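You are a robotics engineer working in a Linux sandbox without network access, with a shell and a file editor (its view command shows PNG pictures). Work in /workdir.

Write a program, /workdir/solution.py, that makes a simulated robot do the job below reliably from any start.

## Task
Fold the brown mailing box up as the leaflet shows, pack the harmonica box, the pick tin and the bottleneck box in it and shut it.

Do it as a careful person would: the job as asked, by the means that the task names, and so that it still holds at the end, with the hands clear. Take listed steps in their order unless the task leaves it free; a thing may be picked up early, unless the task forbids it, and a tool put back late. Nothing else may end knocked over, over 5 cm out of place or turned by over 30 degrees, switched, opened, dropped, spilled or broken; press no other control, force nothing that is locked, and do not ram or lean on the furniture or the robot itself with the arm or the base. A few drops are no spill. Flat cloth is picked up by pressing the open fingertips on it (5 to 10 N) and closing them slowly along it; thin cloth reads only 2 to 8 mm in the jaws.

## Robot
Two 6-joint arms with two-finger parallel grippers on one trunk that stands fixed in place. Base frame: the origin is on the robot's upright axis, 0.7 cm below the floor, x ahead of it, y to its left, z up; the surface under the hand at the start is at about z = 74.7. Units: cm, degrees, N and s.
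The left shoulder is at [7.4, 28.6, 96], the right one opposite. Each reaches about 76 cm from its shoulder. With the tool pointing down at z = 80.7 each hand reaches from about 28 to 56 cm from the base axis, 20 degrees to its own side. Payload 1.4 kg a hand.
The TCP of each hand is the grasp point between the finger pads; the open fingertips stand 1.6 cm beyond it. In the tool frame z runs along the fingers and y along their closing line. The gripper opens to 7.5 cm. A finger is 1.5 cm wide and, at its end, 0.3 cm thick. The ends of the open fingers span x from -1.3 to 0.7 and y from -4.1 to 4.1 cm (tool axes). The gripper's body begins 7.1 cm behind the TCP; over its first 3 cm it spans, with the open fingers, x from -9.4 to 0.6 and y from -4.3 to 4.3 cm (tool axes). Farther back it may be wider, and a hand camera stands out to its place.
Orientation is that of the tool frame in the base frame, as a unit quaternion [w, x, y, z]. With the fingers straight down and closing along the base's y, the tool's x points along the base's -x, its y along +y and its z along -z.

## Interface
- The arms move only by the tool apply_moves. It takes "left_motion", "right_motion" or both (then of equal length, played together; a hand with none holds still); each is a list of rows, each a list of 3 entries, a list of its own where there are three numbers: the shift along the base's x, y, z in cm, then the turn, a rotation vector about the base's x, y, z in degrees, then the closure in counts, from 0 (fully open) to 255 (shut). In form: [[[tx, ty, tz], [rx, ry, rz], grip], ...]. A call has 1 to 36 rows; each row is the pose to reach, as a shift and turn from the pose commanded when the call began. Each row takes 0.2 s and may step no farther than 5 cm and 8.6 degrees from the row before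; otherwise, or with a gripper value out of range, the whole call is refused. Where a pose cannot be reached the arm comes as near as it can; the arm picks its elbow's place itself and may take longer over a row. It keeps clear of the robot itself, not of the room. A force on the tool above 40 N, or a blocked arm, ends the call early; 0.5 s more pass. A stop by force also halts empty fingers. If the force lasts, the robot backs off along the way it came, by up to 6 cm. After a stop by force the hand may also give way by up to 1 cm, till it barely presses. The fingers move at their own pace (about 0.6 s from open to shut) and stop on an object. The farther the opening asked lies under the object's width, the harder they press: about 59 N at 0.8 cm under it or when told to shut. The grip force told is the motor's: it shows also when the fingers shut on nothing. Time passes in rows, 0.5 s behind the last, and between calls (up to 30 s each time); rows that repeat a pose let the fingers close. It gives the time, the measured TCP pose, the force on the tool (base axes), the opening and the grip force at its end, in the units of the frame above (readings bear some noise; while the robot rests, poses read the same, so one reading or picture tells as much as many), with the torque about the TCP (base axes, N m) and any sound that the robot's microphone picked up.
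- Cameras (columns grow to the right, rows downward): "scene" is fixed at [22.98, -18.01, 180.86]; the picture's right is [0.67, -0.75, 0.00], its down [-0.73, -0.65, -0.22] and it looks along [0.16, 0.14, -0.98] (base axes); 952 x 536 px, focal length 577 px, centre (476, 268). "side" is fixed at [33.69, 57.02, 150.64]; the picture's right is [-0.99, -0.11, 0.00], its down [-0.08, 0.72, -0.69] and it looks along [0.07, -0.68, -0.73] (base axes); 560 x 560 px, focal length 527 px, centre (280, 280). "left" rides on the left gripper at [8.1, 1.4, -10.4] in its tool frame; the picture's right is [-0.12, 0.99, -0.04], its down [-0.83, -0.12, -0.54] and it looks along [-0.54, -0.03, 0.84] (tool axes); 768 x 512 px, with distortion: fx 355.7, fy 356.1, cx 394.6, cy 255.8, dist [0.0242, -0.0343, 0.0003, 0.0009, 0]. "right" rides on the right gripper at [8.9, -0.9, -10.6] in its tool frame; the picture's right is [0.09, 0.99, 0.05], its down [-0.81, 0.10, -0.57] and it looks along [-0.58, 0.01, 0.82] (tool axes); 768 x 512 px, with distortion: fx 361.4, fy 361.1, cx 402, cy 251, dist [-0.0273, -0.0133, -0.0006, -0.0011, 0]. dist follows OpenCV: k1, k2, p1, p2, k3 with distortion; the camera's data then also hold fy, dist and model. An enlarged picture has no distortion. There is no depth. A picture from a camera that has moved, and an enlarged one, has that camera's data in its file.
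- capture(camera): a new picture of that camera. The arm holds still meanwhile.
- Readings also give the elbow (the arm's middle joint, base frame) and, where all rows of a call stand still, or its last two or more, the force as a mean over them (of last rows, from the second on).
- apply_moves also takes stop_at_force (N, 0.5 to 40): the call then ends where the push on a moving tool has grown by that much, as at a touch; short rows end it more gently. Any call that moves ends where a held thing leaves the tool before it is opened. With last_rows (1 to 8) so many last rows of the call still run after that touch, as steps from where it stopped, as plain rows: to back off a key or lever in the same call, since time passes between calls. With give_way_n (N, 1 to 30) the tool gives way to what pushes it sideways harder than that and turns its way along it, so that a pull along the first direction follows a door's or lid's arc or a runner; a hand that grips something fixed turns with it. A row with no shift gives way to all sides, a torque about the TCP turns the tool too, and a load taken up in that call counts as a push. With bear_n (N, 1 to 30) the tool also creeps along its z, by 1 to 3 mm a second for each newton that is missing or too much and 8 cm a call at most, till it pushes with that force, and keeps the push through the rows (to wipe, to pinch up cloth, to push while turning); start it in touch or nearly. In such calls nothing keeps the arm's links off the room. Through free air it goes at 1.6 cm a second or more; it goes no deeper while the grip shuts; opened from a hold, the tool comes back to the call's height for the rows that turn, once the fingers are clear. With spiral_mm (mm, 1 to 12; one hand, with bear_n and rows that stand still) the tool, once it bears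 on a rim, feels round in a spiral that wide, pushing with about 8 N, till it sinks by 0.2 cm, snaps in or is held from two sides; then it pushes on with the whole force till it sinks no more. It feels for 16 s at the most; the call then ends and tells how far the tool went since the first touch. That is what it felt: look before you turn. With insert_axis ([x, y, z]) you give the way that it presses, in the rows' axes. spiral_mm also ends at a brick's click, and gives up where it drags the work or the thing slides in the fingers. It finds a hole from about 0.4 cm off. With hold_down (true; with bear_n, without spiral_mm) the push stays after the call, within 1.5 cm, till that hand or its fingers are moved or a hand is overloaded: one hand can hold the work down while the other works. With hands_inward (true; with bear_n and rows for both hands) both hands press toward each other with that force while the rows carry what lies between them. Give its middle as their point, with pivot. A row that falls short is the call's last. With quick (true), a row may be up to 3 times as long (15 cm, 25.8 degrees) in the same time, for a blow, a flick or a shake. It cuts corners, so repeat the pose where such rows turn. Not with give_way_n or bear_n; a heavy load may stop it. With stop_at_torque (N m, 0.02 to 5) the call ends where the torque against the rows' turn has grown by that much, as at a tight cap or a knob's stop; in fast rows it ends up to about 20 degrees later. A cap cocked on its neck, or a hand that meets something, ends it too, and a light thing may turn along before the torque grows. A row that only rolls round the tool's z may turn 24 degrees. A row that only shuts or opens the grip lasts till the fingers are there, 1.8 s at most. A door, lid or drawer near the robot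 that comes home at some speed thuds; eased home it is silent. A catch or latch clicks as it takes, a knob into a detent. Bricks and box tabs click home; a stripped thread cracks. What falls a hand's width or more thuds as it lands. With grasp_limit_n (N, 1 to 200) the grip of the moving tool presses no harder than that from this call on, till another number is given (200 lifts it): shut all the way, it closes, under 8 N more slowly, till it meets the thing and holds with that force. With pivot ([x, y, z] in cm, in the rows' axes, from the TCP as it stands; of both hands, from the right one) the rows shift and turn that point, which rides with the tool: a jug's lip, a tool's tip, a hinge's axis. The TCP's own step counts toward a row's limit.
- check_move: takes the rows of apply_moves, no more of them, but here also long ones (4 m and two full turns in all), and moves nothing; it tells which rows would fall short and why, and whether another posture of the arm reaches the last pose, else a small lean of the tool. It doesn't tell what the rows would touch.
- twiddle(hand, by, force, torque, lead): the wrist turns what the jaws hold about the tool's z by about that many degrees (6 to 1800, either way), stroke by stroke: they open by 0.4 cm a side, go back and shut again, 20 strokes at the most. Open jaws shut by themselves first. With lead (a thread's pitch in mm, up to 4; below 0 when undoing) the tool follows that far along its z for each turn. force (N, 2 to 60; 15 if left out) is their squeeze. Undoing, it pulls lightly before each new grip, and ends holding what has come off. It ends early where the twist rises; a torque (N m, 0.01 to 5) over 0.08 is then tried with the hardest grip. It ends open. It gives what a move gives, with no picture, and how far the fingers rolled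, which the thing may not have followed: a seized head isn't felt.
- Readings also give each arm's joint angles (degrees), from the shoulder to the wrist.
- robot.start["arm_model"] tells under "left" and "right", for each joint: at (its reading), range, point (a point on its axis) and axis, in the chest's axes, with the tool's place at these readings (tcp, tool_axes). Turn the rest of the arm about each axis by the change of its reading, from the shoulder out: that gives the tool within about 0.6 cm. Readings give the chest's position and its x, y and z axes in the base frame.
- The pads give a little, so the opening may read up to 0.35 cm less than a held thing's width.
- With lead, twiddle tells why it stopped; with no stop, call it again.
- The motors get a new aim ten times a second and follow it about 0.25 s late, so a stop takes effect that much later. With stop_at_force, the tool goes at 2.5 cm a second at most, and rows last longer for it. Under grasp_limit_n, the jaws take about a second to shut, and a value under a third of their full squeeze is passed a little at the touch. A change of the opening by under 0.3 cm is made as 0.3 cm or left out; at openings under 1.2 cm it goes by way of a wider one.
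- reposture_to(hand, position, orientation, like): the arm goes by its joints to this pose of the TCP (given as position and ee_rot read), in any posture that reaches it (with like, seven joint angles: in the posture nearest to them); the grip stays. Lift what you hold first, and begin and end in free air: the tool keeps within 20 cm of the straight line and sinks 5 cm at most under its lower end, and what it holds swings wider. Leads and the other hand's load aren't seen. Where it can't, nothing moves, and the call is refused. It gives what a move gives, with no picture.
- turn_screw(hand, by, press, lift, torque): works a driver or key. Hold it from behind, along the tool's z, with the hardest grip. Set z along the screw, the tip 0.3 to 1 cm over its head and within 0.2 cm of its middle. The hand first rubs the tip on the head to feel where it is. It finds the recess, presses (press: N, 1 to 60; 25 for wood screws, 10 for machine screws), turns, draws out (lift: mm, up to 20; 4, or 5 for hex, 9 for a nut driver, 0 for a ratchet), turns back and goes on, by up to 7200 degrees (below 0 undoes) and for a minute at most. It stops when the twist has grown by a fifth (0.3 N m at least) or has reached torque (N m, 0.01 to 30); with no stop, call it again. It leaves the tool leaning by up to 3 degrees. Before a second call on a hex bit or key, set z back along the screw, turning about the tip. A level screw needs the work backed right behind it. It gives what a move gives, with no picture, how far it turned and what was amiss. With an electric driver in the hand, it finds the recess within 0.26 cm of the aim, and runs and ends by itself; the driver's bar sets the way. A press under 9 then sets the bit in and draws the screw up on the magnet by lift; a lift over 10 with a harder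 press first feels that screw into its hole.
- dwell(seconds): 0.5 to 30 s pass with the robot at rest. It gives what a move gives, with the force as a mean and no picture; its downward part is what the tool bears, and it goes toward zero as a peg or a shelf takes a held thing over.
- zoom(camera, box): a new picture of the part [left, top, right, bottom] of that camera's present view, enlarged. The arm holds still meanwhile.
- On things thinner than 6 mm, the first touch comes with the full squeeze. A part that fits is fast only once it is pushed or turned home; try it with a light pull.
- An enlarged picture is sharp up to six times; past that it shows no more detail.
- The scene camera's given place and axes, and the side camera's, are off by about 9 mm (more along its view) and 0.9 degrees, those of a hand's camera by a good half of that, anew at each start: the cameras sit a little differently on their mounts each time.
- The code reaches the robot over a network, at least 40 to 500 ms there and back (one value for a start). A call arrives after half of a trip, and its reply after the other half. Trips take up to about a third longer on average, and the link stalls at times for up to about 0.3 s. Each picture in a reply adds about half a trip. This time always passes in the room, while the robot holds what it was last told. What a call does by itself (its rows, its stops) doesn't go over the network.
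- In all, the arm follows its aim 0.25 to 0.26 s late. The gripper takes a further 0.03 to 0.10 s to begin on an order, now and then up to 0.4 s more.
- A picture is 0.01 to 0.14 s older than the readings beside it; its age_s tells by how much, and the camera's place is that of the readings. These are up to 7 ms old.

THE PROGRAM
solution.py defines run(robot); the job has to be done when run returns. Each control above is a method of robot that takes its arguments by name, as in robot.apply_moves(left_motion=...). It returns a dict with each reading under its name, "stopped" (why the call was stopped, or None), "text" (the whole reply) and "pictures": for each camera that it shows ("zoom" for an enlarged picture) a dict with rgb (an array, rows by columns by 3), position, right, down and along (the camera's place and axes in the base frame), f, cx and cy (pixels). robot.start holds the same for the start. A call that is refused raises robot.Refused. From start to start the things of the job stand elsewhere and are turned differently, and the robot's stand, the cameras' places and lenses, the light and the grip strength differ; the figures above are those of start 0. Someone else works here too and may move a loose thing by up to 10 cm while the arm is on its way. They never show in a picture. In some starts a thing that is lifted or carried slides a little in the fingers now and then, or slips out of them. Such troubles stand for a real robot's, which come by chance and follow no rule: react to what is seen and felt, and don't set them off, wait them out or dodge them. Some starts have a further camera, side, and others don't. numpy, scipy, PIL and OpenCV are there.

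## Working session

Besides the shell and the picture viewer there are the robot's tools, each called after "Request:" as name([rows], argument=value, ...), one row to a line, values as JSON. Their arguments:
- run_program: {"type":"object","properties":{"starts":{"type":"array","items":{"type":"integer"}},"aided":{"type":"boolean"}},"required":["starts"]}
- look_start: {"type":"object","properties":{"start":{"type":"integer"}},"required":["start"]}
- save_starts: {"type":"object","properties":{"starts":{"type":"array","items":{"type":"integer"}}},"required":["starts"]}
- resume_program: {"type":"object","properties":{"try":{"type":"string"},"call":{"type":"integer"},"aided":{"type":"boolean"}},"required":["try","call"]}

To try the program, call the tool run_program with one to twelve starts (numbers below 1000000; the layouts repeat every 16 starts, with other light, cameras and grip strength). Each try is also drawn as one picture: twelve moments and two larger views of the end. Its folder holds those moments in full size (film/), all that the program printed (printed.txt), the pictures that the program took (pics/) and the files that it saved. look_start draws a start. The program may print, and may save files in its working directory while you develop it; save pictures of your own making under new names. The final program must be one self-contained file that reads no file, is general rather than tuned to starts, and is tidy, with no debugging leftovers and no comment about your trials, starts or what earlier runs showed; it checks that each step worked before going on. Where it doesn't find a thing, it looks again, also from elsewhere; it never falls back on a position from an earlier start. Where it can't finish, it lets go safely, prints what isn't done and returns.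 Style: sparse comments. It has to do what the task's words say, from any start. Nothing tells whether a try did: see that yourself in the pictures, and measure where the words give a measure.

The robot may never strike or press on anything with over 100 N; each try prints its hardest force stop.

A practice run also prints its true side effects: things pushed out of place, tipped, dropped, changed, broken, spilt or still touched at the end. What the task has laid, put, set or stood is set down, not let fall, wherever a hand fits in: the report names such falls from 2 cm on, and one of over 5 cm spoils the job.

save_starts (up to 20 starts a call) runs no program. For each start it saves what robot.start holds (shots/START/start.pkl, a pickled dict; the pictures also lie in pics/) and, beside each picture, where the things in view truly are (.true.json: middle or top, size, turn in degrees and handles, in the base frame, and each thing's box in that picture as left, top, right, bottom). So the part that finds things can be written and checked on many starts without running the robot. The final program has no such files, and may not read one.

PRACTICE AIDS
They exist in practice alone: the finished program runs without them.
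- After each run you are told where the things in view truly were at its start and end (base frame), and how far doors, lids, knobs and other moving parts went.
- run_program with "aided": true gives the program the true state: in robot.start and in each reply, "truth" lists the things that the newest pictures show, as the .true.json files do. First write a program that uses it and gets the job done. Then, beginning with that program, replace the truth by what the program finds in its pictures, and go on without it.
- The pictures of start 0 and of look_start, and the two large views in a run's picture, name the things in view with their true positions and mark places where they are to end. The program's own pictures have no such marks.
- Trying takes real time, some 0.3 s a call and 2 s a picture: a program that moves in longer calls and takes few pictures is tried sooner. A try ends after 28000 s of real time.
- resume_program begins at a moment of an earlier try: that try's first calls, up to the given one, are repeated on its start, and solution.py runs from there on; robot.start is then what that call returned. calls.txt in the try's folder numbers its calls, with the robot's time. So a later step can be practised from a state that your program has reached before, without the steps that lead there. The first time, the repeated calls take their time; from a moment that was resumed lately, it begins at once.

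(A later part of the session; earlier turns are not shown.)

```bash
cd /workdir && cat src/arm.py src/view.py src/belief.py
```

```text
# ---------------------------------------------------------------- the arms
# A hand's place is always that of the middle between its fingertips.

TIP = V(-0.25, 0, 1.6)
WRIST = V(-4.4, 0, -16.67) - TIP
UPPER_ARM, FOREARM, WRIST_LINK, ELBOW_KINK = 26.4, 25.23, 7.4, 13.76
FULL_OPENING = 7.5
JOINT_STIFFNESS = V(80, 80, 80, 10, 10, 10)
NO_PUSH = np.zeros(6)


def force(f, lever=(0, 0, 0)):
    return np.r_[f, np.cross(lever, f)]


def nudged(T, shift):
    return pose(T[:3, 3] + shift[3:], from_rotvec(shift[:3]) @ T[:3, :3])


def between(T, goal):
    return np.r_[rotvec((goal @ inv(T))[:3, :3]), (goal - T)[:3, 3]]


def hand_pose(side, q):
    q = np.moveaxis(q, -1, 0)[..., None]
    out, n = EX * cosd(q[0]) + EY * sind(q[0]), EY * cosd(q[0]) - EX * sind(q[0])
    upper, fore, d = (out * sind(a) + EZ * cosd(a) for a in (q[1], q[1] + q[2] - ELBOW_KINK, q[1] + q[2] + q[3]))
    z, x0 = d * cosd(q[4]) - n * sind(q[4]), np.cross(n, d)
    x = x0 * cosd(q[5]) + np.cross(z, x0) * sind(q[5])
    R = np.stack([x, np.cross(z, x), z], -1)
    return pose(V(6, 30 * side, 96) + 2 * out + UPPER_ARM * upper + FOREARM * fore + WRIST_LINK * d - R @ WRIST, R)


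class Posture:
    """The joints of an arm whose hand has the pose `T`, which may be a stack of poses."""

    def __init__(self, side, T):
        root, (tip, R) = V(6, 30 * side, 96), split(T)
        wrist, z = tip + R @ WRIST, R[..., 2]
        out = unit((wrist - root) * [1, 1, 0])
        n = np.cross(EZ, out)
        d = unit(z - n * dot(z, n)[..., None])
        shoulder, knuckle = root + 2 * out, wrist - WRIST_LINK * d
        r, h = dot(knuckle - shoulder, out), (knuckle - shoulder)[..., 2]
        self.stretch = np.hypot(r, h)
        c = np.clip((self.stretch ** 2 - UPPER_ARM ** 2 - FOREARM ** 2) / (2 * UPPER_ARM * FOREARM), -1, 1)
        q2 = atand(r, h) - atand(FOREARM * np.sqrt(1 - c * c), UPPER_ARM + FOREARM * c)
        q3 = np.degrees(np.arccos(c)) + ELBOW_KINK
        q4 = wrap(atand(dot(d, out), d[..., 2]) - q2 - q3)
        q5 = -np.degrees(np.arcsin(dot(z, n)))
        x0 = np.cross(n, d)
        q6 = atand(dot(np.cross(x0, R[..., 0]), z), dot(x0, R[..., 0]))
        self.q = np.stack([atand(out[..., 1], out[..., 0]), q2, q3, q4, q5, q6], -1)
        elbow = shoulder + UPPER_ARM * (out * sind(q2)[..., None] + EZ * cosd(q2)[..., None])
        self.side, self.T, self.tip, self.R, self.down = side, T, tip, R, d
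        self.points, self.axes = [root, shoulder, elbow, knuckle, wrist, wrist], [EZ, n, n, n, x0, z]

    def margin(self, zeros=0):
        """Degrees left to the nearest end of a joint."""
        q = np.abs(self.q - zeros)
        return np.min([(50.6 - self.stretch) * 5, 170 - q[..., 2], 87 - q[..., 3], 84 - q[..., 4], 117 - q[..., 5]], 0)

    def links(self):
        """The arm above the hand as (end, end, radius)."""
        _, shoulder, elbow, knuckle, wrist, _ = self.points
        return [(shoulder, elbow, 4.5), (elbow, knuckle, 4.0), (knuckle, wrist, 3.8), (wrist, wrist - 7 * self.axes[4], 3.4)]

    def joint_effects(self):
        return np.array([np.r_[a, np.radians(np.cross(a, self.tip - p))] for a, p in zip(self.axes, self.points)]).T

    def torques(self, push):
        """The joints' torques for a push, given as force (N) and moment (N cm) about the fingertips."""
        return np.stack([dot(a, np.cross(self.tip - p, push[:3]) + push[3:]) for a, p in zip(self.axes, self.points)], -1) / 100

    def pushing(self, push):
        """The pose to ask for so that the soft joints give that push at this one."""
        return hand_pose(self.side, self.q + np.degrees(self.torques(push) / JOINT_STIFFNESS))

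    def error_terms(self, push=NO_PUSH):
        """How the hand's true place depends on the joints' zeros, their sag, their play and the arm's seat."""
        _, shoulder, elbow, knuckle, wrist, _ = self.points
        masses = [(1.3, (shoulder + elbow) / 2), (0.9, (elbow + knuckle) / 2),
                  (0.45, knuckle + 5 * self.down - 5 * self.axes[4]), (0.35, wrist + 3 * self.axes[5]),
                  (0.7, self.tip + self.R @ V(-3.95, 0, -9.1))]
        load = V(0, *[0.098 * sum(m * (c - self.points[j]) for m, c in masses[j - 1:]) @ np.cross(self.axes[j], EZ)
                      for j in range(1, 6)]) - self.torques(push)
        J = self.joint_effects()
        return np.hstack([J, (J * load)[:, 1:5], (J * np.tanh(load / V(1, 1, 1, 0.1, 0.05, 1)))[:, 3:5], np.eye(6)])


ARM_ERROR = np.r_[np.zeros(6), 0.03, 0.04, 0.25, 0.25, 0.22, 0.05, np.zeros(6)]
ARM_DOUBT = np.r_[0.6, 0.8, 0.6, 2.0, 1.8, 1.8, 0.03, 0.04, 0.1, 0.1, 0.08, 0.05, [0.15] * 3, [0.15] * 3]
JOINT_SCATTER = V(0.14, 0.04, 0.07, 0.12, 0.12, 0.25)


def block(xs, ys, zs):
    return list(itertools.product(xs, ys, zs))


def hand_pieces(opening, camera):
    """The hand as convex pieces, in tool axes from the fingertips: four of the fingers, then body and camera."""
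    pieces = []
    for s in (1, -1):
        def ys(thickness):
            return s * opening / 2, s * (opening / 2 + thickness)
        middle = block((-5.0, 0.75), ys(1.5), [-4.9])
        pieces += [block((-0.55, 0.55), ys(0.25), [0]) + middle,
                   middle + block([-9.15], ys(2.2), [-6.3]) + block((-9.15, 0.85), ys(2.5), [-8.2])]
    wide = max(4.3, opening / 2 + 2.5)
    pieces += [block((-9.15, 0.85), (-wide, wide), (-8.0, -10.8)), block((-9.0, -1.2), (-3, 3), (-10.8, -16)),
               np.array(block((-1.5, 1.5), (-1.3, 1.3), (-1.6, 1.4))) + camera + V(0.5, 0, -0.6),
               np.array(block((-9.5, 0), (-0.7, 0.7), (-1.2, 0))) + camera]
    return [np.array(p, float) for p in pieces]


def hand_balls(opening, camera):
    """The hand as balls (x, y, z, radius), which are the more generous the farther they are from the fingertips."""
    balls = []
    for depth in (0.25, 0.9, 1.6, 2.4, 3.3, 4.4, 5.7, 7.2):
        r = np.interp(depth, [0, 4.9, 8.2], [0.13, 0.75, 1.25])
        xs = np.linspace(np.interp(depth, [0, 4.9, 6.3], [-0.55, -5.0, -9.15]) + r, 0.65 - r, 3 + (depth > 5))
        balls += [(*c, r) for c in block(xs, (-opening / 2 - r, opening / 2 + r), [-depth])]
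    wide = max(4.3, opening / 2 + 2.5) - 1.5
    balls += [(*c, 1.6) for c in block((-7.7, -4.2, -0.7), np.linspace(-wide, wide, 4), [-9.4])]
    balls += [(-5, 0, -13, 3.7), (*(camera + V(0.5, 0, -0.7)), 1.9)] + [(*(camera - V(x, 0, 0.6)), 0.9) for x in (2.5, 5)]
    balls = np.array(balls)
    balls[:, 3] += 0.06 * norm(balls[:, :3] * [1, 0, 1], axis=1)
    return balls


class Arm:
    holding = None

    def __init__(self, name, start):
        self.name, self.side = name, 1 if name == 'left' else -1
        self.error = ARM_ERROR
        self.read(start)
        self.wanted = self.sent = self.reading
        self.wanted_opening, self.push, self.astray = self.opening, NO_PUSH, False
        self.camera = (inv(self.reading) @ V(*start['pictures'][name]['position'], 1))[:3]

    def read(self, reply):
        w, x, y, z = reply[self.name + '_ee_rot']
        self.reading = pose(reply[self.name + '_position'], Rotation.from_quat([x, y, z, w]).as_matrix()) @ pose(TIP)
        self.force = V(*reply.get(self.name + '_mean force', reply[self.name + '_contact_force']))
        self.opening = reply[self.name + '_grip_width']

    def shift(self, T, push):
        return Posture(self.side, T).error_terms(push) @ self.error

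    def truly(self, T):
        return nudged(T, self.shift(T, self.push))

    def as_read(self, T, push):
        return nudged(T, -self.shift(nudged(T, -self.shift(T, push)), push))

    @property
    def pose(self):
        return self.truly(self.reading)

    @property
    def tip(self):
        return self.pose[:3, 3]

    @property
    def aim(self):
        return self.truly(self.wanted)

    def bulk(self, posture):
        """The whole arm as a few large balls: their middles and radii."""
        hand = np.array([(0, 0, -1, 1.5), (-2, 0, -5, 3.5), (-4, 0, -10, 5), (*self.camera, 2)])
        links = [(a + (b - a) * u, r) for (a, b, r), n in zip(posture.links(), (3, 5, 1, 2)) for u in np.linspace(1, 0, n, False)]
        middles = np.concatenate([moved(posture.T, hand[:, :3]), np.stack([c for c, _ in links], -2)], -2)
        return middles, np.r_[hand[:, 3], [r for _, r in links]]

    def ease(self, T):
        """How well poses keep from the joints' ends, the robot's shelf and its shoulders: 1 is ample, 0 is not at all."""
        posture = Posture(self.side, T)
        hand = moved(T, np.array([(-1.9, 0, -2.7), (-3.8, 0, -7.2), self.camera]))
        P = np.concatenate([hand, np.stack(posture.points[3:5], -2)], -2)
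        shelf = norm(np.maximum(np.abs(P - V(0, 0, 81.7)) - V(14, 41, 0.8), 0), axis=-1)
        seats = norm(np.maximum(np.abs(np.abs(P) - V(6, 30, 91.4)) - V(0, 0, 6.4), 0), axis=-1) - 3.5
        body = (np.minimum(shelf, seats) - V(8.4, 10.5, 5.8, 9, 7)).min(-1)
        return np.minimum((posture.margin(self.error[:6]) - 2) / 10, body / 3)


# ---------------------------------------------------------------- pictures

class View:
    """A picture with its camera. `shift` (turn in degrees about `pivot`, then cm) corrects the camera's place."""

    def __init__(self, pic):
        self.rgb = np.asarray(pic['rgb'])
        self.h, self.w = self.rgb.shape[:2]
        u, _, vt = np.linalg.svd(np.column_stack([pic['right'], pic['down'], pic['along']]))
        self.R0, self.p0 = u @ vt, V(*pic['position'])
        self.f = V(pic['f'], pic.get('fy') or pic['f'])
        self.c = V(pic['cx'], pic['cy']) - 0.5
        self.dist = np.zeros(5) if pic.get('dist') is None else V(*pic['dist'])
        self.pivot = self.p0
        self.free = np.ones((self.h, self.w), np.uint8)
        self.place(np.zeros(6))
        log = np.log(cv2.GaussianBlur(self.rgb.astype(np.float32), (0, 0), 0.7) + 12)
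        self.tones = log @ np.float32([[1 / 3, 1.4, 0.5], [1 / 3, -1.4, 0.5], [1 / 3, 0, -1.0]])

    def place(self, shift):
        self.shift = shift
        turn = from_rotvec(shift[:3])
        self.R, self.p = turn @ self.R0, self.pivot + turn @ (self.p0 - self.pivot) + shift[3:]

    def project(self, P):
        d = (np.asarray(P, float) - self.p) @ self.R
        z = np.maximum(d[..., 2], 0.05)
        x, y = d[..., 0] / z, d[..., 1] / z
        k1, k2, p1, p2, k3 = self.dist
        r = np.minimum(x * x + y * y, 1.1 * ((self.c / self.f) ** 2).sum())
        s = 1 + r * (k1 + r * (k2 + r * k3))
        xc, yc = np.clip(x, -2, 2), np.clip(y, -2, 2)
        return self.c + self.f * np.stack([x * s + 2 * p1 * xc * yc + p2 * (r + 2 * xc * xc),
                                           y * s + 2 * p2 * xc * yc + p1 * (r + 2 * yc * yc)], -1)

    def rays(self, uv):
        xy = cv2.undistortPoints(((np.reshape(uv, (-1, 1, 2)) - self.c) / self.f), np.eye(3), self.dist)[:, 0]
        d = np.column_stack([xy, np.ones(len(xy))]) @ self.R.T
        return d / np.linalg.norm(d, axis=1)[:, None]

    def on_level(self, uv, z):
        d = self.rays(uv)
        return self.p + d * ((z - self.p[2]) / d[:, 2:])

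    def sample(self, image, uv):
        uv = uv.astype(np.float32)
        return cv2.remap(image, uv[..., 0], uv[..., 1], cv2.INTER_LINEAR, borderMode=cv2.BORDER_REPLICATE)

    def hide(self, points, margin=0.0):
        depth = (points - self.p) @ self.R[:, 2]
        if depth.max() > 1.5:
            hull = cv2.convexHull(np.clip(self.project(points[depth > 1]), -5000, 5000).astype(np.int32))
            cv2.fillConvexPoly(self.free, hull, 0)
            cv2.polylines(self.free, [hull], True, 0, int(min(2 * margin * self.f[0] / depth.max() + 3, 400)))

    def shows(self, uv):
        u, v = np.rint(np.clip(uv[..., 0], 0, self.w - 1)).astype(int), np.rint(np.clip(uv[..., 1], 0, self.h - 1)).astype(int)
        return (u > 2) & (u < self.w - 3) & (v > 2) & (v < self.h - 3) & (self.free[v, u] > 0)


class EdgeLines:
    """For each border sample of the box in a view: the picture's edges near it, and how it moves with the unknowns."""

    def __init__(self, view, box, basis, width):
        k, P, along, out, face = box.edges(view.p)
        uv = view.project(P)
        D = np.stack([view.project(P + 0.01 * e) - uv for e in np.eye(3)], -1) / 0.01
        t = np.einsum('nij,nj->ni', D, along)
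        scale = view.f[0] / np.maximum((P - view.p) @ view.R[:, 2], 1)
        keep = view.shows(uv) & (np.linalg.norm(t, axis=1) > 0.2 * scale) & ((P - view.p) @ view.R[:, 2] > 2)
        k, P, out, face, uv, D, t, scale = (a[keep] for a in (k, P, out, face, uv, D, t, scale))
        self.k, self.uv = k, uv
        self.weight = np.minimum(np.linalg.norm(t, axis=1) / scale, 1) * np.where(EDGE_CREASE[k] > 0, 0.4, 1.0)
        t = t / np.linalg.norm(t, axis=1)[:, None]
        n = t[:, ::-1] * [1, -1]
        n = n * np.where(np.einsum('ni,nij,nj->n', n, D, out) < 0, -1, 1)[:, None]
        self.n = n
        g = np.einsum('ni,nij->nj', n, D)
        self.J = np.hstack([np.einsum('nj,njk->nk', g, box.jacobian(k, P)),
                            -np.radians(np.cross(P - view.pivot - view.shift[3:], g)), -g]) @ basis
        self.sigma = np.hypot(0.6, scale * np.where(EDGE_CREASE[k] > 0, 0.09, 0.04))
        self.spread = np.linalg.norm(self.J, axis=1) * width
        self.at, self.strength = np.zeros((len(k), 6)), np.zeros((len(k), 6))
        if not len(k):
            return
        reach = int(np.clip(np.max(2.5 * self.spread + 3 * self.sigma), 8, 90))
        steps = np.arange(-reach - 3, reach + 4)
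        grid = uv[:, None] + steps[None, :, None] * n[:, None]
        side = (np.clip(0.12 * scale, 1, 2.5)[:, None] * t)[:, None]
        profile = sum(view.sample(view.tones, grid + j * side) for j in range(-2, 3)) / 5
        step = (profile[:, 4:] + profile[:, 3:-1] - profile[:, 1:-3] - profile[:, :-4]) / 2
        size = np.linalg.norm(step, axis=2)
        cut_shows = (EDGE_CREASE[k] == 0) & (-2 * HALF_CARD * (g * face).sum(1) > 1.0)
        size[cut_shows[:, None] & (step[:, :, 0] > 0)] *= 0.15
        a, b, c = size[:, :-2], size[:, 1:-1], size[:, 2:]
        peak = (b >= a) & (b > c) & view.shows(grid[:, 3:-3])
        floor = 0.03 + 2 * np.percentile(size, 35, axis=1)[:, None]
        strength = np.where(peak, b ** 3 / (b ** 3 + floor ** 3), 0)
        at = steps[3:-3] + np.clip(0.5 * (a - c) / np.minimum(a - 2 * b + c, -1e-6), -0.5, 0.5)
        rank = strength * np.exp(-0.5 * (at / (2 * self.spread + 4 * self.sigma)[:, None]) ** 2)
        best = np.argsort(-rank, 1)[:, :6]
        self.at, self.strength = np.take_along_axis(at, best, 1), np.take_along_axis(strength, best, 1)


CLUTTER = 0.12


def settle(lines, x, x0, blurs):
    """Robust least squares on edge candidates, from blurred to sharp; unknowns are in units of their doubt."""
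    J, at, strength, sigma, weight = lines.J, lines.at, lines.strength, lines.sigma, lines.weight
    for blur in blurs:
        s = np.hypot(sigma, blur)
        r = at - (J @ x)[:, None]
        like = strength * np.exp(-0.5 * (r / s[:, None]) ** 2)
        share = like / (like.sum(1) + CLUTTER)[:, None] * (0.35 * weight / s ** 2)[:, None]
        H = (J * share.sum(1)[:, None]).T @ J + np.eye(len(x))
        x = x + np.linalg.solve(H, J.T @ (share * r).sum(1) - (x - x0))
    like = (strength * np.exp(-0.5 * ((at - (J @ x)[:, None]) / s[:, None]) ** 2)).max(1)
    return x, H, like, 0.35 * weight @ np.log(1 + like / CLUTTER) - 0.5 * (x - x0) @ (x - x0)


class Fit:
    """Fits the box and the camera's shift to a view's edges; they are `mean` + `basis` @ x, with x of spread 1."""

    def __init__(self, view, mean, basis):
        rng = np.random.default_rng(0)
        self.x = np.zeros(basis.shape[1])
        for width, starts in ((1.0, 12), (0.5, 6), (0.2, 3), (0.05, 1), (0.0, 1)):
            self.put(view, mean + basis @ self.x)
            lines = EdgeLines(view, self.box, basis, width)
            blurs = [lines.spread * b for b in (0.7, 0.5, 0.35, 0.35, 0.25, 0.18, 0.12, 0.08, 0.05, 0.05)]
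            runs = [settle(lines, rng.normal(size=len(self.x)) * width * 0.8 * (j > 1), -self.x,
                           blurs[(0, 5, 2)[min(j, 2)]:]) for j in range(starts)]
            step, self.H, like, self.score = max(runs, key=lambda r: r[3])
            self.x = self.x + step
        self.put(view, mean + basis @ self.x)
        cut = lines.weight * (EDGE_CREASE[lines.k] == 0)
        self.support = float(cut @ like / (cut.sum() + 1e-6))
        self.good = self.support > 0.35 and cut @ like > 15

    def put(self, view, values):
        self.box = Box(zip(KEYS, values))
        view.place(values[len(KEYS):])


class Belief:
    """A Kalman estimate of the box, of both arms' errors and of where the cameras truly sit."""

    def __init__(self):
        mount, stand = np.r_[[0.4] * 3, [0.4] * 3], np.r_[[1.0] * 3, [0.9] * 3]
        parts = {'box': (0, np.full(len(KEYS), 0.1)), 'left arm': (ARM_ERROR, ARM_DOUBT), 'right arm': (ARM_ERROR, ARM_DOUBT),
                 'left': (0, mount), 'right': (0, mount), 'scene': (0, stand), 'side': (0, stand)}
        ends = np.cumsum([len(doubt) for _, doubt in parts.values()])
        self.part = {name: slice(end - len(parts[name][1]), end) for name, end in zip(parts, ends)}
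        self.x = np.concatenate([mean + 0 * doubt for mean, doubt in parts.values()])
        self.C = np.diag(np.concatenate([doubt for _, doubt in parts.values()]) ** 2)

    @property
    def box(self):
        return Box(zip(KEYS, self.x))

    def doubt(self, key):
        return np.sqrt(self.C.diagonal()[KEYS.index(key)])

    def expect(self, key, value, doubt):
        i = KEYS.index(key)
        self.C[i, :] = self.C[:, i] = 0
        self.x[i], self.C[i, i] = value, doubt ** 2

    def loosen(self, keys, doubt):
        for i in map(KEYS.index, keys):
            self.C[i, i] += doubt ** 2

    def measure(self, A, values, noise):
        gain = self.C @ A.T @ np.linalg.inv(A @ self.C @ A.T + noise ** 2 * np.eye(len(A)))
        self.x += gain @ (values - A @ self.x)
        self.C -= gain @ A @ self.C

    def tie(self, key, other):
        rows = np.eye(len(self.x))
        self.measure(rows[[KEYS.index(key)]] - rows[KEYS.index(other)], 0, 0.05)

    def prior(self, view):
        """Mean and basis of the box and the view's shift, and how the whole estimate follows them."""
        M = np.vstack([np.eye(len(self.x))[self.part['box']], view.terms])
        cov = M @ self.C @ M.T
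        cov[-6:, -6:] += view.scatter
        basis = np.linalg.cholesky(cov + 1e-8 * np.eye(len(cov)))
        return M @ self.x, basis, np.linalg.solve(basis, M @ self.C).T

    def absorb(self, view):
        mean, basis, follow = self.prior(view)
        fit = Fit(view, mean, basis)
        if fit.good:
            self.x += follow @ fit.x
            self.C -= follow @ (np.eye(len(mean)) - np.linalg.inv(fit.H)) @ follow.T
        view.place((mean + basis @ fit.x * fit.good)[len(KEYS):])
        return fit

    def weigh(self, views, guesses):
        """Takes in views under the guess that explains them best. A guess is its odds and {key: (value, doubt)}."""
        outcomes = []
        for odds, guess in guesses:
            belief = copy.deepcopy(self)
            for key, (value, doubt) in guess.items():
                belief.expect(key, value, doubt)
            fits = [belief.absorb(view) for view in views]
            outcomes.append((odds + sum(fit.score for fit in fits), belief, fits))
        _, best, fits = max(outcomes, key=lambda outcome: outcome[0])
        self.x[:], self.C = best.x, best.C
        return fits
```

```bash
cd /workdir && cat src/rig.py src/plan.py
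```

```text
# ---------------------------------------------------------------- the robot

def find_fingertip(view, tip, R, y):
    """The picture point of the fingertip's corner that is expected at `y` along the closing line, or None."""
    centre = view.project(tip + R @ V(0.55, y, 0))
    up = unit(centre - view.project(tip + R @ V(0.6, y + 0.05 * np.sign(y), -1)))
    right, k, step = V(-up[1], up[0]), view.f[0] / np.linalg.norm(tip - view.p), 0.02
    a, b = np.arange(-1.8, 1.8, step), np.arange(1.8, -3, -step)
    red = view.sample(view.rgb, centre + k * (a[None, :, None] * right + b[:, None, None] * up)).max(2)
    dark = cv2.threshold(red, 0, 1, cv2.THRESH_BINARY_INV + cv2.THRESH_OTSU)[1]
    dark = cv2.morphologyEx(dark, cv2.MORPH_OPEN, np.ones((11, 7), np.uint8))
    count, labels, stats, _ = cv2.connectedComponentsWithStats(dark)
    if count < 2:
        return None
    i = 1 + np.argmax(stats[1:, cv2.CC_STAT_AREA])
    finger, top = labels == i, stats[i, cv2.CC_STAT_TOP]
    if not 3 < top < len(b) - 55 or finger[top + 10].sum() * step > 0.75 or finger[top + 50].sum() * step > 1.6:
        return None
    return centre + k * ((a[0] + np.flatnonzero(finger[top + 4]).mean() * step) * right + (b[top] + step / 2) * up)


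class Rig:
    clicks = 0

    def __init__(self, robot):
        self.robot = robot
        self.left, self.right = self.arms = [Arm(name, robot.start) for name in ('left', 'right')]
        self.fixed = {name: View(pic) for name, pic in robot.start['pictures'].items() if name in ('scene', 'side')}
        self.belief = Belief()
        for arm in self.arms:
            arm.error = self.belief.x[self.belief.part[arm.name + ' arm']]

    @property
    def box(self):
        return self.belief.box

    def other(self, arm):
        return self.right if arm is self.left else self.left

    def call(self, control, **arguments):
        reply = getattr(self.robot, control)(**arguments)
        self.clicks += len(re.findall('heard:.*click', reply['text']))
        if 'left_position' in reply:
            for arm in self.arms:
                arm.read(reply)
        return reply

    def move(self, arm, path, step=3.0, turn=7.0, rest=0, **options):
        """Takes a hand through waypoints (pose, opening, push); what is left out or None stays."""
        now, rows = (arm.aim, arm.wanted_opening, arm.push), []
        for waypoint in path:
            goal = [old if new is None else new for new, old in itertools.zip_longest(waypoint, now)]
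            shift = between(now[0], goal[0])
            asked = between(*(Posture(arm.side, T).pushing(push) for T, _, push in (now, goal)))
            count = int(max(norm(shift[3:]) / step, norm(shift[:3]) / turn, norm(asked[3:]) / 4.4, norm(asked[:3]) / 8,
                            norm((goal[2] - now[2])[:3]) / 4, 0.1) + 0.99)
            for u in np.arange(1, count + 1) / count:
                push = now[2] + (goal[2] - now[2]) * u
                rows.append((arm.as_read(nudged(now[0], shift * u), push), goal[1], push))
            now = goal
        rows += rows[-1:] * rest
        return all(self.play(arm, rows[i:i + 36], options) for i in range(0, len(rows), 36))

    def play(self, arm, rows, options, resumes=4):
        poses = [Posture(arm.side, T).pushing(push) for T, _, push in rows]
        motion = [[((T - arm.sent) @ V(*-TIP, 1))[:3].tolist(), rotvec((T @ inv(arm.sent))[:3, :3]).tolist(),
                   int(np.clip(round(255 * (1 - row[1] / FULL_OPENING)), 0, 255))] for T, row in zip(poses, rows)]
        reply = self.call('apply_moves', **{arm.name + '_motion': motion}, **options)
        short = re.search(r'row (\d+):.*?short by ([\d.]+) cm and ([\d.]+)', reply['text'])
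        before, last = arm.sent, int(short.group(1)) - 1 if short else -1
        (arm.wanted, arm.wanted_opening, arm.push), arm.sent = rows[last], poses[last]
        if reply['stopped']:
            arm.wanted, arm.sent, arm.push = arm.reading, arm.reading, NO_PUSH
        elif short:
            back = between(poses[last], ([before] + poses)[last])
            back *= min(1, (float(short.group(2)) + float(short.group(3)) / 5) / (norm(back[3:]) + norm(back[:3]) / 5 + 0.01))
            arm.wanted, arm.sent = nudged(arm.wanted, back), nudged(arm.sent, back)
        arm.astray |= bool(short or reply['stopped'])
        if 'left the tool' in reply['text'] and resumes:
            row = re.search(r'stopped in row (\d+)', reply['text'])
            return self.play(arm, rows[int(row.group(1)) - 1 if row else -1:], options, resumes - 1)
        return not (short or reply['stopped'])

    def go(self, arm, T=None, opening=None, push=None, **options):
        return self.move(arm, [(T, opening, push)], **options)

    def hold(self, seconds=8):
        self.call('dwell', seconds=seconds)

    def regain(self, arm):
        """After a stop the commanded pose is only roughly known; in free air this sets it anew."""
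        if arm.astray:
            p, R = split(arm.sent @ pose(-TIP))
            try:
                self.call('reposture_to', hand=arm.name, position=p.tolist(), orientation=np.roll(Rotation.from_matrix(R).as_quat(), 1).tolist())
                arm.astray = False
            except self.robot.Refused:
                pass

    def home_in(self, arm, T, within=0.15, tries=2):
        """Makes up for the joints' friction till the hand is where it should be."""
        for _ in range(tries):
            miss = T[:3, 3] - arm.tip
            if norm(miss) > within:
                self.go(arm, pose(miss * min(1, 1.5 / norm(miss))) @ arm.aim)

    def view(self, camera, centre=None, size=None):
        """A new picture, enlarged to `size` cm around `centre` if that is given, placed by the present estimate."""
        arm = {'left': self.left, 'right': self.right}.get(camera)
        if centre is None:
            view = View(self.call('capture', camera=camera)['pictures'][camera])
        else:
            whole = self.view(camera) if arm else self.fixed[camera]
            if not arm:
                whole.place(self.belief.x[self.belief.part[camera]].copy())
            half = min(whole.f[0] * size / 2 / np.linalg.norm(centre - whole.p), whole.h / 2 - 1)
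            middle = np.clip(whole.project(centre), half, V(whole.w, whole.h) - half)
            part = [int(v) for v in (*(middle - half), *(middle + half))]
            view = View(self.call('zoom', camera=camera, box=part)['pictures']['zoom'])
        return self.placed(view, camera)

    def placed(self, view, camera):
        arm = {'left': self.left, 'right': self.right}.get(camera)
        part = self.belief.part
        view.terms = np.zeros((6, len(self.belief.x)))
        if arm:
            posture = Posture(arm.side, arm.reading)
            J = posture.joint_effects() * JOINT_SCATTER
            view.pivot, view.scatter = posture.tip, J @ J.T + np.diag(np.repeat([0.1, 0.04], 3) ** 2)
            view.terms[:, part[camera + ' arm']] = posture.error_terms(arm.push)
            view.terms[:, part[camera]] = np.kron(np.eye(2), posture.R)
        else:
            view.terms[:, part[camera]] = np.eye(6)
            view.scatter = np.diag(np.repeat([0.015, 0.03], 3) ** 2)
        view.place(view.terms @ self.belief.x)
        for each in self.arms:
            T = each.pose
            for piece in hand_pieces(each.opening, each.camera)[:6 if each is arm else None]:
                view.hide(moved(T, piece), 0.25 if each is arm else 0.6)
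            for a, b, radius in Posture(each.side, T).links() if each is not arm else []:
                view.hide(np.linspace(a, b, 6), radius + 0.5)
        return view

    def look(self, cameras, guesses=((0, {}),)):
        """Updates the estimate from new pictures, and tells the largest share of the box's edges that one of them bears out."""
        views = [self.view(camera, *((self.box.at(0, 6, 2), 60) if camera in self.fixed else ())) for camera in cameras]
        return max(fit.support * fit.good for fit in self.belief.weigh(views, guesses))

    def sight_fingers(self, arm):
        """Learns from the fingertips in a hand's picture how its camera sits on the hand."""
        view = self.view(arm.name, arm.tip, 10)
        view.place(np.zeros(6))
        ys = [0.0] if arm.opening < 0.3 else [s * (arm.opening / 2 + 0.12) for s in (1, -1)]
        tip, R = split(arm.reading)
        found = [find_fingertip(view, tip, R, y) for y in ys]
        if any(uv is None for uv in found):
            return False
        corners = moved(arm.reading, np.array([(0.55, y, 0) for y in ys]))
        expected = view.project(corners)
        A = np.zeros((expected.size, len(self.belief.x)))
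        for j, nudge in enumerate(np.kron(np.eye(2), R).T):
            view.place(0.05 * nudge)
            A[:, self.belief.part[arm.name].start + j] = (view.project(corners) - expected).ravel() / 0.05
        self.belief.measure(A, (np.array(found) - expected).ravel(), 0.003 * view.f[0])
        return True


# ---------------------------------------------------------------- planning

TIP_BALLS, FINGER_BALLS = 12, 52
HOLD = force(-12 * EZ)
FAIR = 0.25
Option = collections.namedtuple('Option', 'score cost stroke arm grip hold')
Stage = collections.namedtuple('Stage', 'T opening angles floor press', defaults=({}, np.eye(4), 0))


def lean(degrees):
    return turned(-EX, degrees)


def spot(out, up, inward=0.0):
    """A hand's frame beside a crease, with the jaws across it and leaning `inward`."""
    return shifted(0, out, -up) @ lean(inward)


def on_flap(angle, radius):
    """The frame of a hand that holds a flap by its faces, `radius` from the crease."""
    return lean(angle - 90) @ shifted(z=-radius)


def grips(places, tilts, cost):
    """Ways to set the hand in a frame: along its x, tilted about the closing line, either way round."""
    ways = list(itertools.product(places, tilts, (0, 180)))
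    return (np.array([shifted(x) @ turned(EY, tilt) @ turned(EZ, flip) for x, tilt, flip in ways]),
            np.array([cost(x, tilt) for x, tilt, _ in ways]))


def pokes():
    """Ways to point shut fingers at a spot from above."""
    tilts = [(0, 0)] + list(itertools.product((20, 38), range(0, 360, 45)))
    Rs = np.array([rot(EZ, way) @ rot(EX, tilt) @ rot(EZ, roll) @ DOWN for tilt, way in tilts for roll in range(0, 360, 45)])
    return pose(R=Rs)


def gap(balls, others):
    (P, r), (Q, s) = balls, others
    Q, s = Q.reshape(-1, 3), np.broadcast_to(s, Q.shape[:-1]).ravel()
    return ((cdist(P.reshape(-1, 3), Q) - s).min(1).reshape(P.shape[:-1]) - r).min(-1)


def hand_at(arm, T, opening):
    balls = hand_balls(opening, arm.camera)
    return moved(T, balls[:, :3]), balls[:, 3]


def nearest(distances, held):
    """The least of these distances; the fingers may touch what is `held`."""
    for name in distances.keys() & held:
        distances[name][..., :FINGER_BALLS] = np.inf
    return np.min(list(distances.values()), 0)


def room(balls, box, floor=None, held=()):
    """How far balls are from the table and the box. In the blank's frame, if the floor's pose in it is given."""
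    P, r = balls
    distances = box.distances(P, floor)
    distances['table'] = P[..., 2] - (box['z'] if floor is None else 0)
    return (nearest(distances, held) - r)[..., TIP_BALLS if held else 0:].min(-1)


class Stroke:
    """A hand's work on the box: its stages in the frame `base`, the grips to choose from and the panels it touches."""

    def __init__(self, base, stages, ways, held, back_off=4.0, helper=None):
        self.base, self.stages, (self.grips, self.costs) = base, stages, ways
        self.held, self.back_off, self.helper = held, back_off, helper
        first = base @ stages[0].T @ self.grips @ shifted(z=-back_off)
        self.poses = np.stack([first] + [stage.floor @ base @ stage.T @ self.grips for stage in stages], 1)
        self.rooms = self.only = None

    def room(self, arm, box):
        if self.rooms is None:
            self.rooms = np.min([room(hand_at(arm, self.poses[:, i], stage.opening), box.but(stage.angles), stage.floor, self.held)
                                 for i, stage in enumerate(self.stages[:1] + self.stages)], 0)
        return 0.5 + self.rooms


class Planner(Rig):
    """Scores are in cm of clearance, or the like of it; 1 is ample and 0 is none."""

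    def clear_of_things(self, balls, held=()):
        P, r = balls
        distances = {name: prism.distance(P) for name, prism in self.things.items()}
        return (nearest({**distances, 'far': 0 * P[..., 0] + 30}, held) - r).min(-1)

    def scores(self, arm, stroke, box):
        poses = box.T @ stroke.poses
        scores = np.minimum(arm.ease(poses).min(1), 1)
        if scores.max() <= 0:
            return scores
        limits = [scores, stroke.room(arm, box)]
        for i, stage in enumerate(stroke.stages, 1):
            hand = hand_at(arm, poses[:, i], stage.opening)
            limits += [self.clear_of_things(hand, stroke.held) / 1.5]
            if stage.press:
                limits += [arm.ease(Posture(arm.side, poses[:, i]).pushing(force(-stage.press * EZ))),
                           -self.table.beside(hand[0][:, :TIP_BALLS]).max(1) / 2]
        if self.other(arm).holding:
            limits += [(gap(self.bulk(arm, poses), self.bulk(self.other(arm), self.other(arm).holding.on(box))).min(1) - 1) / 4]
        return np.min(limits, 0)

    def bulk(self, arm, T=None):
        return arm.bulk(Posture(arm.side, arm.pose if T is None else T))

    def way_cost(self, arm, T):
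        return np.abs(Posture(arm.side, T).q - Posture(arm.side, arm.pose).q).max(-1) / 1000

    def options(self, stroke, box):
        """The best grips for a stroke; where it needs a helper, each with the best hold of the other hand."""
        for arm in [arm for arm in self.arms if not arm.holding and stroke.only in (None, arm)]:
            scores = self.scores(arm, stroke, box)
            costs = stroke.costs + self.way_cost(arm, box.T @ stroke.poses[:, 0])
            best = [i for i in np.argsort(costs - scores) if scores[i] > 0]
            if best and not stroke.helper:
                yield Option(scores[best[0]], costs[best[0]], stroke, arm, stroke.grips[best[0]], None)
            elif best:
                holds, poses, hold_scores, hold_costs = self.holds(self.other(arm), stroke, box)
                helper, radii = self.bulk(self.other(arm), box.T @ poses)
                for i in best[::len(best) // 20 + 1]:
                    worker = self.bulk(arm, box.T @ stroke.poses[i])[0].reshape(poses.shape[1], -1, len(radii), 3)
                    apart = np.min([gap((helper[:, k], radii), (balls, radii)) for k, balls in enumerate(worker)], 0)
                    both = np.minimum(np.minimum(hold_scores, scores[i]), (apart - 1) / 4)
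                    j = np.argmax(both - hold_costs - (both <= 0))
                    yield Option(both[j], hold_costs[j] + costs[i], stroke, arm, stroke.grips[i], holds[j])

    def choose(self, strokes, box):
        options = [option for stroke in strokes for option in self.options(stroke, box) if option.score > 0]
        return max(options, key=lambda o: o.score - o.cost - (o.score < FAIR), default=Option(0, 0, None, None, None, None))

    def holds(self, arm, stroke, box):
        """The ways in which `arm` can steady the box: grips, poses, scores and costs. By default shut fingers press on it."""
        if isinstance(stroke.helper, Stroke):
            ways = stroke.helper
            return ways.grips, ways.poses, self.scores(arm, ways, box), ways.costs + self.way_cost(arm, box.T @ ways.poses[:, 0])
        states = [box.but(stage.angles) for stage in stroke.stages[::-2]]
        points = block((-5.5, 0, 5.5), (-5.5, 0, 6.5), [0.3])
        for name, ys in (('lid', (17, 24)), ('front', [-12])):
            if name in stroke.helper and all(abs(state[n]) < 4 for state in states for n in lineage(name)):
                points += block((-4.5, 4.5), ys, [0.3])
        poses = np.concatenate(np.array([pose(p) for p in points])[:, None] @ pokes())
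        scores = np.minimum(arm.ease(Posture(arm.side, box.T @ poses).pushing(HOLD)), arm.ease(box.T @ poses @ shifted(z=-4)))
        keep = np.argsort(-scores)[:max((scores > 0).sum(), 1)]
        poses, scores = poses[keep], np.minimum(scores[keep], 1)
        for state in states:
            scores = np.minimum(scores, room(hand_at(arm, poses, 0), state, np.eye(4), ['floor']) * 1.5)
        stays = np.abs(box.T @ poses - arm.aim).max((1, 2)) < 1
        stays &= self.way_cost(arm, box.T @ poses) < 0.008
        return poses, poses[:, None], scores, self.way_cost(arm, box.T @ poses) + 0.5 * (1 + poses[:, 2, 2]) + 0.2 * ~stays

    def places(self):
        """The poses that the box can be slid to, those first where both hands reach all round it."""
        box = self.box
        here = V(box['x'], box['y'], box['yaw'])
        goals = np.array(block(range(26, 51, 2), range(-21, 43, 3), here[2] + np.arange(-60, 61, 10)))
        ways = here + (goals - here) * V(0, 0.25, 0.5, 0.75, 1)[:, None, None]
        T = pose(ways * [1, 1, 0] + box['z'] * EZ, from_rotvec(ways.reshape(-1, 3) * EZ).reshape(5, -1, 3, 3))
        outline = moved(T, box.outline())
        clear = self.clear_of_things((outline, 0))
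        free = (clear[1:] > np.minimum(clear[0] - 0.1, 1)).all(0) & (clear[-1] > 1) & (np.abs(outline[-1, ..., 0] - 39) < 24).all(1)
        free &= (self.table.beside(moved(T[-1], np.array(block((-4, 4), (-13, 14), [0]) + [(0, 29, 0)]))) < 0).all(1)
        for arm in [arm for arm in self.arms if arm.holding]:
            free &= (arm.ease(T[1:] @ inv(box.T) @ arm.holding.on(box)) > FAIR).all(0)
            free &= arm.ease(T[-1] @ arm.holding.held @ shifted(z=-5)) > 0
        off = np.column_stack([goals[:, 0] - 40, goals[:, 1] + 5 * cosd(goals[:, 2]), wrap(goals[:, 2], 180) / 4])
        order = np.argsort(norm(off, axis=1) + 0.4 * norm((goals - here) / [1, 1, 3], axis=1))
        return [box.but(dict(zip(('x', 'y', 'yaw'), goals[i]))) for i in order if free[i]]

    def place_for(self, strokes, score):
        """Where the box should lie for one of these strokes, or None if no place beats this score."""
        best = None
        for rank, box in enumerate(self.places()):
            there = self.choose(strokes, box).score
            if there > score + 0.05:
                best, score = box, there
            if best and score > max(0.75 - rank / 400, 0.35):
                break
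        return best

    def route(self, arm, goal, opening, load=None):
        """Poses on a clear way to `goal`, or None. `load` is what the hand holds, as balls in its frame."""
        def blend(at):
            return np.maximum(1 - np.abs(at[:, None] - np.arange(4)), 0)
        ends, box, rng = np.array([arm.aim, goal]), self.box, np.random.default_rng(0)
        q = Posture(arm.side, ends).q
        shares = np.r_[np.linspace(0, 1, 8, False), np.linspace(1, 2, 26, False), np.linspace(2, 3, 9)]
        seeds = Posture(arm.side, np.array([[shifted(z=max(box['z'] + height - T[2, 3], 0)) @ T for T in ends]
                                            for height in (0, 7, 12, 18, 26, 34)])).q
        for scatter, count, slack in ((0, 1, 0.1), (10, 6, 0.3), (25, 12, 0.4), (10, 8, 0.5), (20, 12, 0.7), (6, 8, 1.0)):
            vias = np.concatenate([seeds + (k > 0) * scatter * rng.normal(size=seeds.shape) * V(1, 0.5, 0.5, 1, 1, 2) for k in range(count)])
            knots = np.array([[q[0], *pair, q[1]] for pair in np.clip(vias, [-140, -60, 48, -77, -75, -108], [140, 100, 160, 77, 75, 108])])
            T = hand_pose(arm.side, blend(shares) @ knots)
            hand, bulk = hand_at(arm, T, max(opening, arm.opening)), self.bulk(arm, T)
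            parts = [hand, (bulk[0][..., 4:, :], bulk[1][4:])] + ([(moved(T, load[0]), load[1])] if load else [])
            clear = np.min([np.minimum(room(part, box), self.clear_of_things(part)) for part in parts]
                           + [6 * arm.ease(T), gap(bulk, self.bulk(self.other(arm))) - 1.5], 0)
            turn = np.degrees(norm(np.diff(T[..., :3, :3], axis=1), axis=(2, 3)) / 1.414)
            rows = np.cumsum(np.maximum(norm(np.diff(T[..., :3, 3], axis=1), axis=2) / 3.8, turn / 7.2), 1)
            rows = np.pad(rows, ((0, 0), (1, 0)))
            needed = np.minimum(np.minimum(clear[:, :1] + 0.5 * rows, clear[:, -1:] + 0.5 * (rows[:, -1:] - rows)) - 0.4, 2.0)
            short = np.maximum(needed - clear, 0).max(1)
            ranks = np.argsort(rows[:, -1] + 40 * short)
            i, seeds = ranks[0], knots[ranks[:6], 1:3] if scatter else seeds
            if short[i] < slack:
                return [*hand_pose(arm.side, blend(np.interp(steps(0, rows[i, -1], 1), rows[i], shares)[1:-1]) @ knots[i]), goal]
        return None

    def travel(self, arm, goal, opening=None, load=None):
        opening = arm.wanted_opening if opening is None else opening
        self.let_up(arm)
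        way = self.route(arm, goal, opening, load)
        if way is None or gap(self.bulk(arm, goal), self.bulk(self.other(arm))) < 2:
            self.park(self.other(arm))
            way = self.route(arm, goal, opening, load)
        if way is None or not self.move(arm, [(T, opening) for T in way], step=4.4, turn=8):
            raise Mishap('the %s hand found no clear way' % arm.name)
        self.regain(arm)

    def park(self, arm):
        if arm.holding:
            return
        self.let_up(arm)
        goal = pose((17, 54 * arm.side, 99), rot(EZ, 50 * arm.side) @ DOWN)
        if norm(goal - arm.aim) > 1:
            self.move(arm, [(T,) for T in self.route(arm, goal, arm.opening) or [arm.aim]], step=4.4, turn=8)

    def let_up(self, arm):
        """Takes a hand off the blank that it has been steadying."""
        if arm.push.any():
            self.move(arm, [(None, None, NO_PUSH), (arm.aim @ shifted(z=-4),)])

    def steady(self, arm, hold):
        T = self.box.T @ hold
        if not (arm.push.any() and self.way_cost(arm, T) < 0.008 and norm(T - arm.aim) < 2):
            self.travel(arm, T @ shifted(z=-4), 0)
            self.move(arm, [(T @ shifted(z=-1),), (T,), (None, None, HOLD)], step=1.5)
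```

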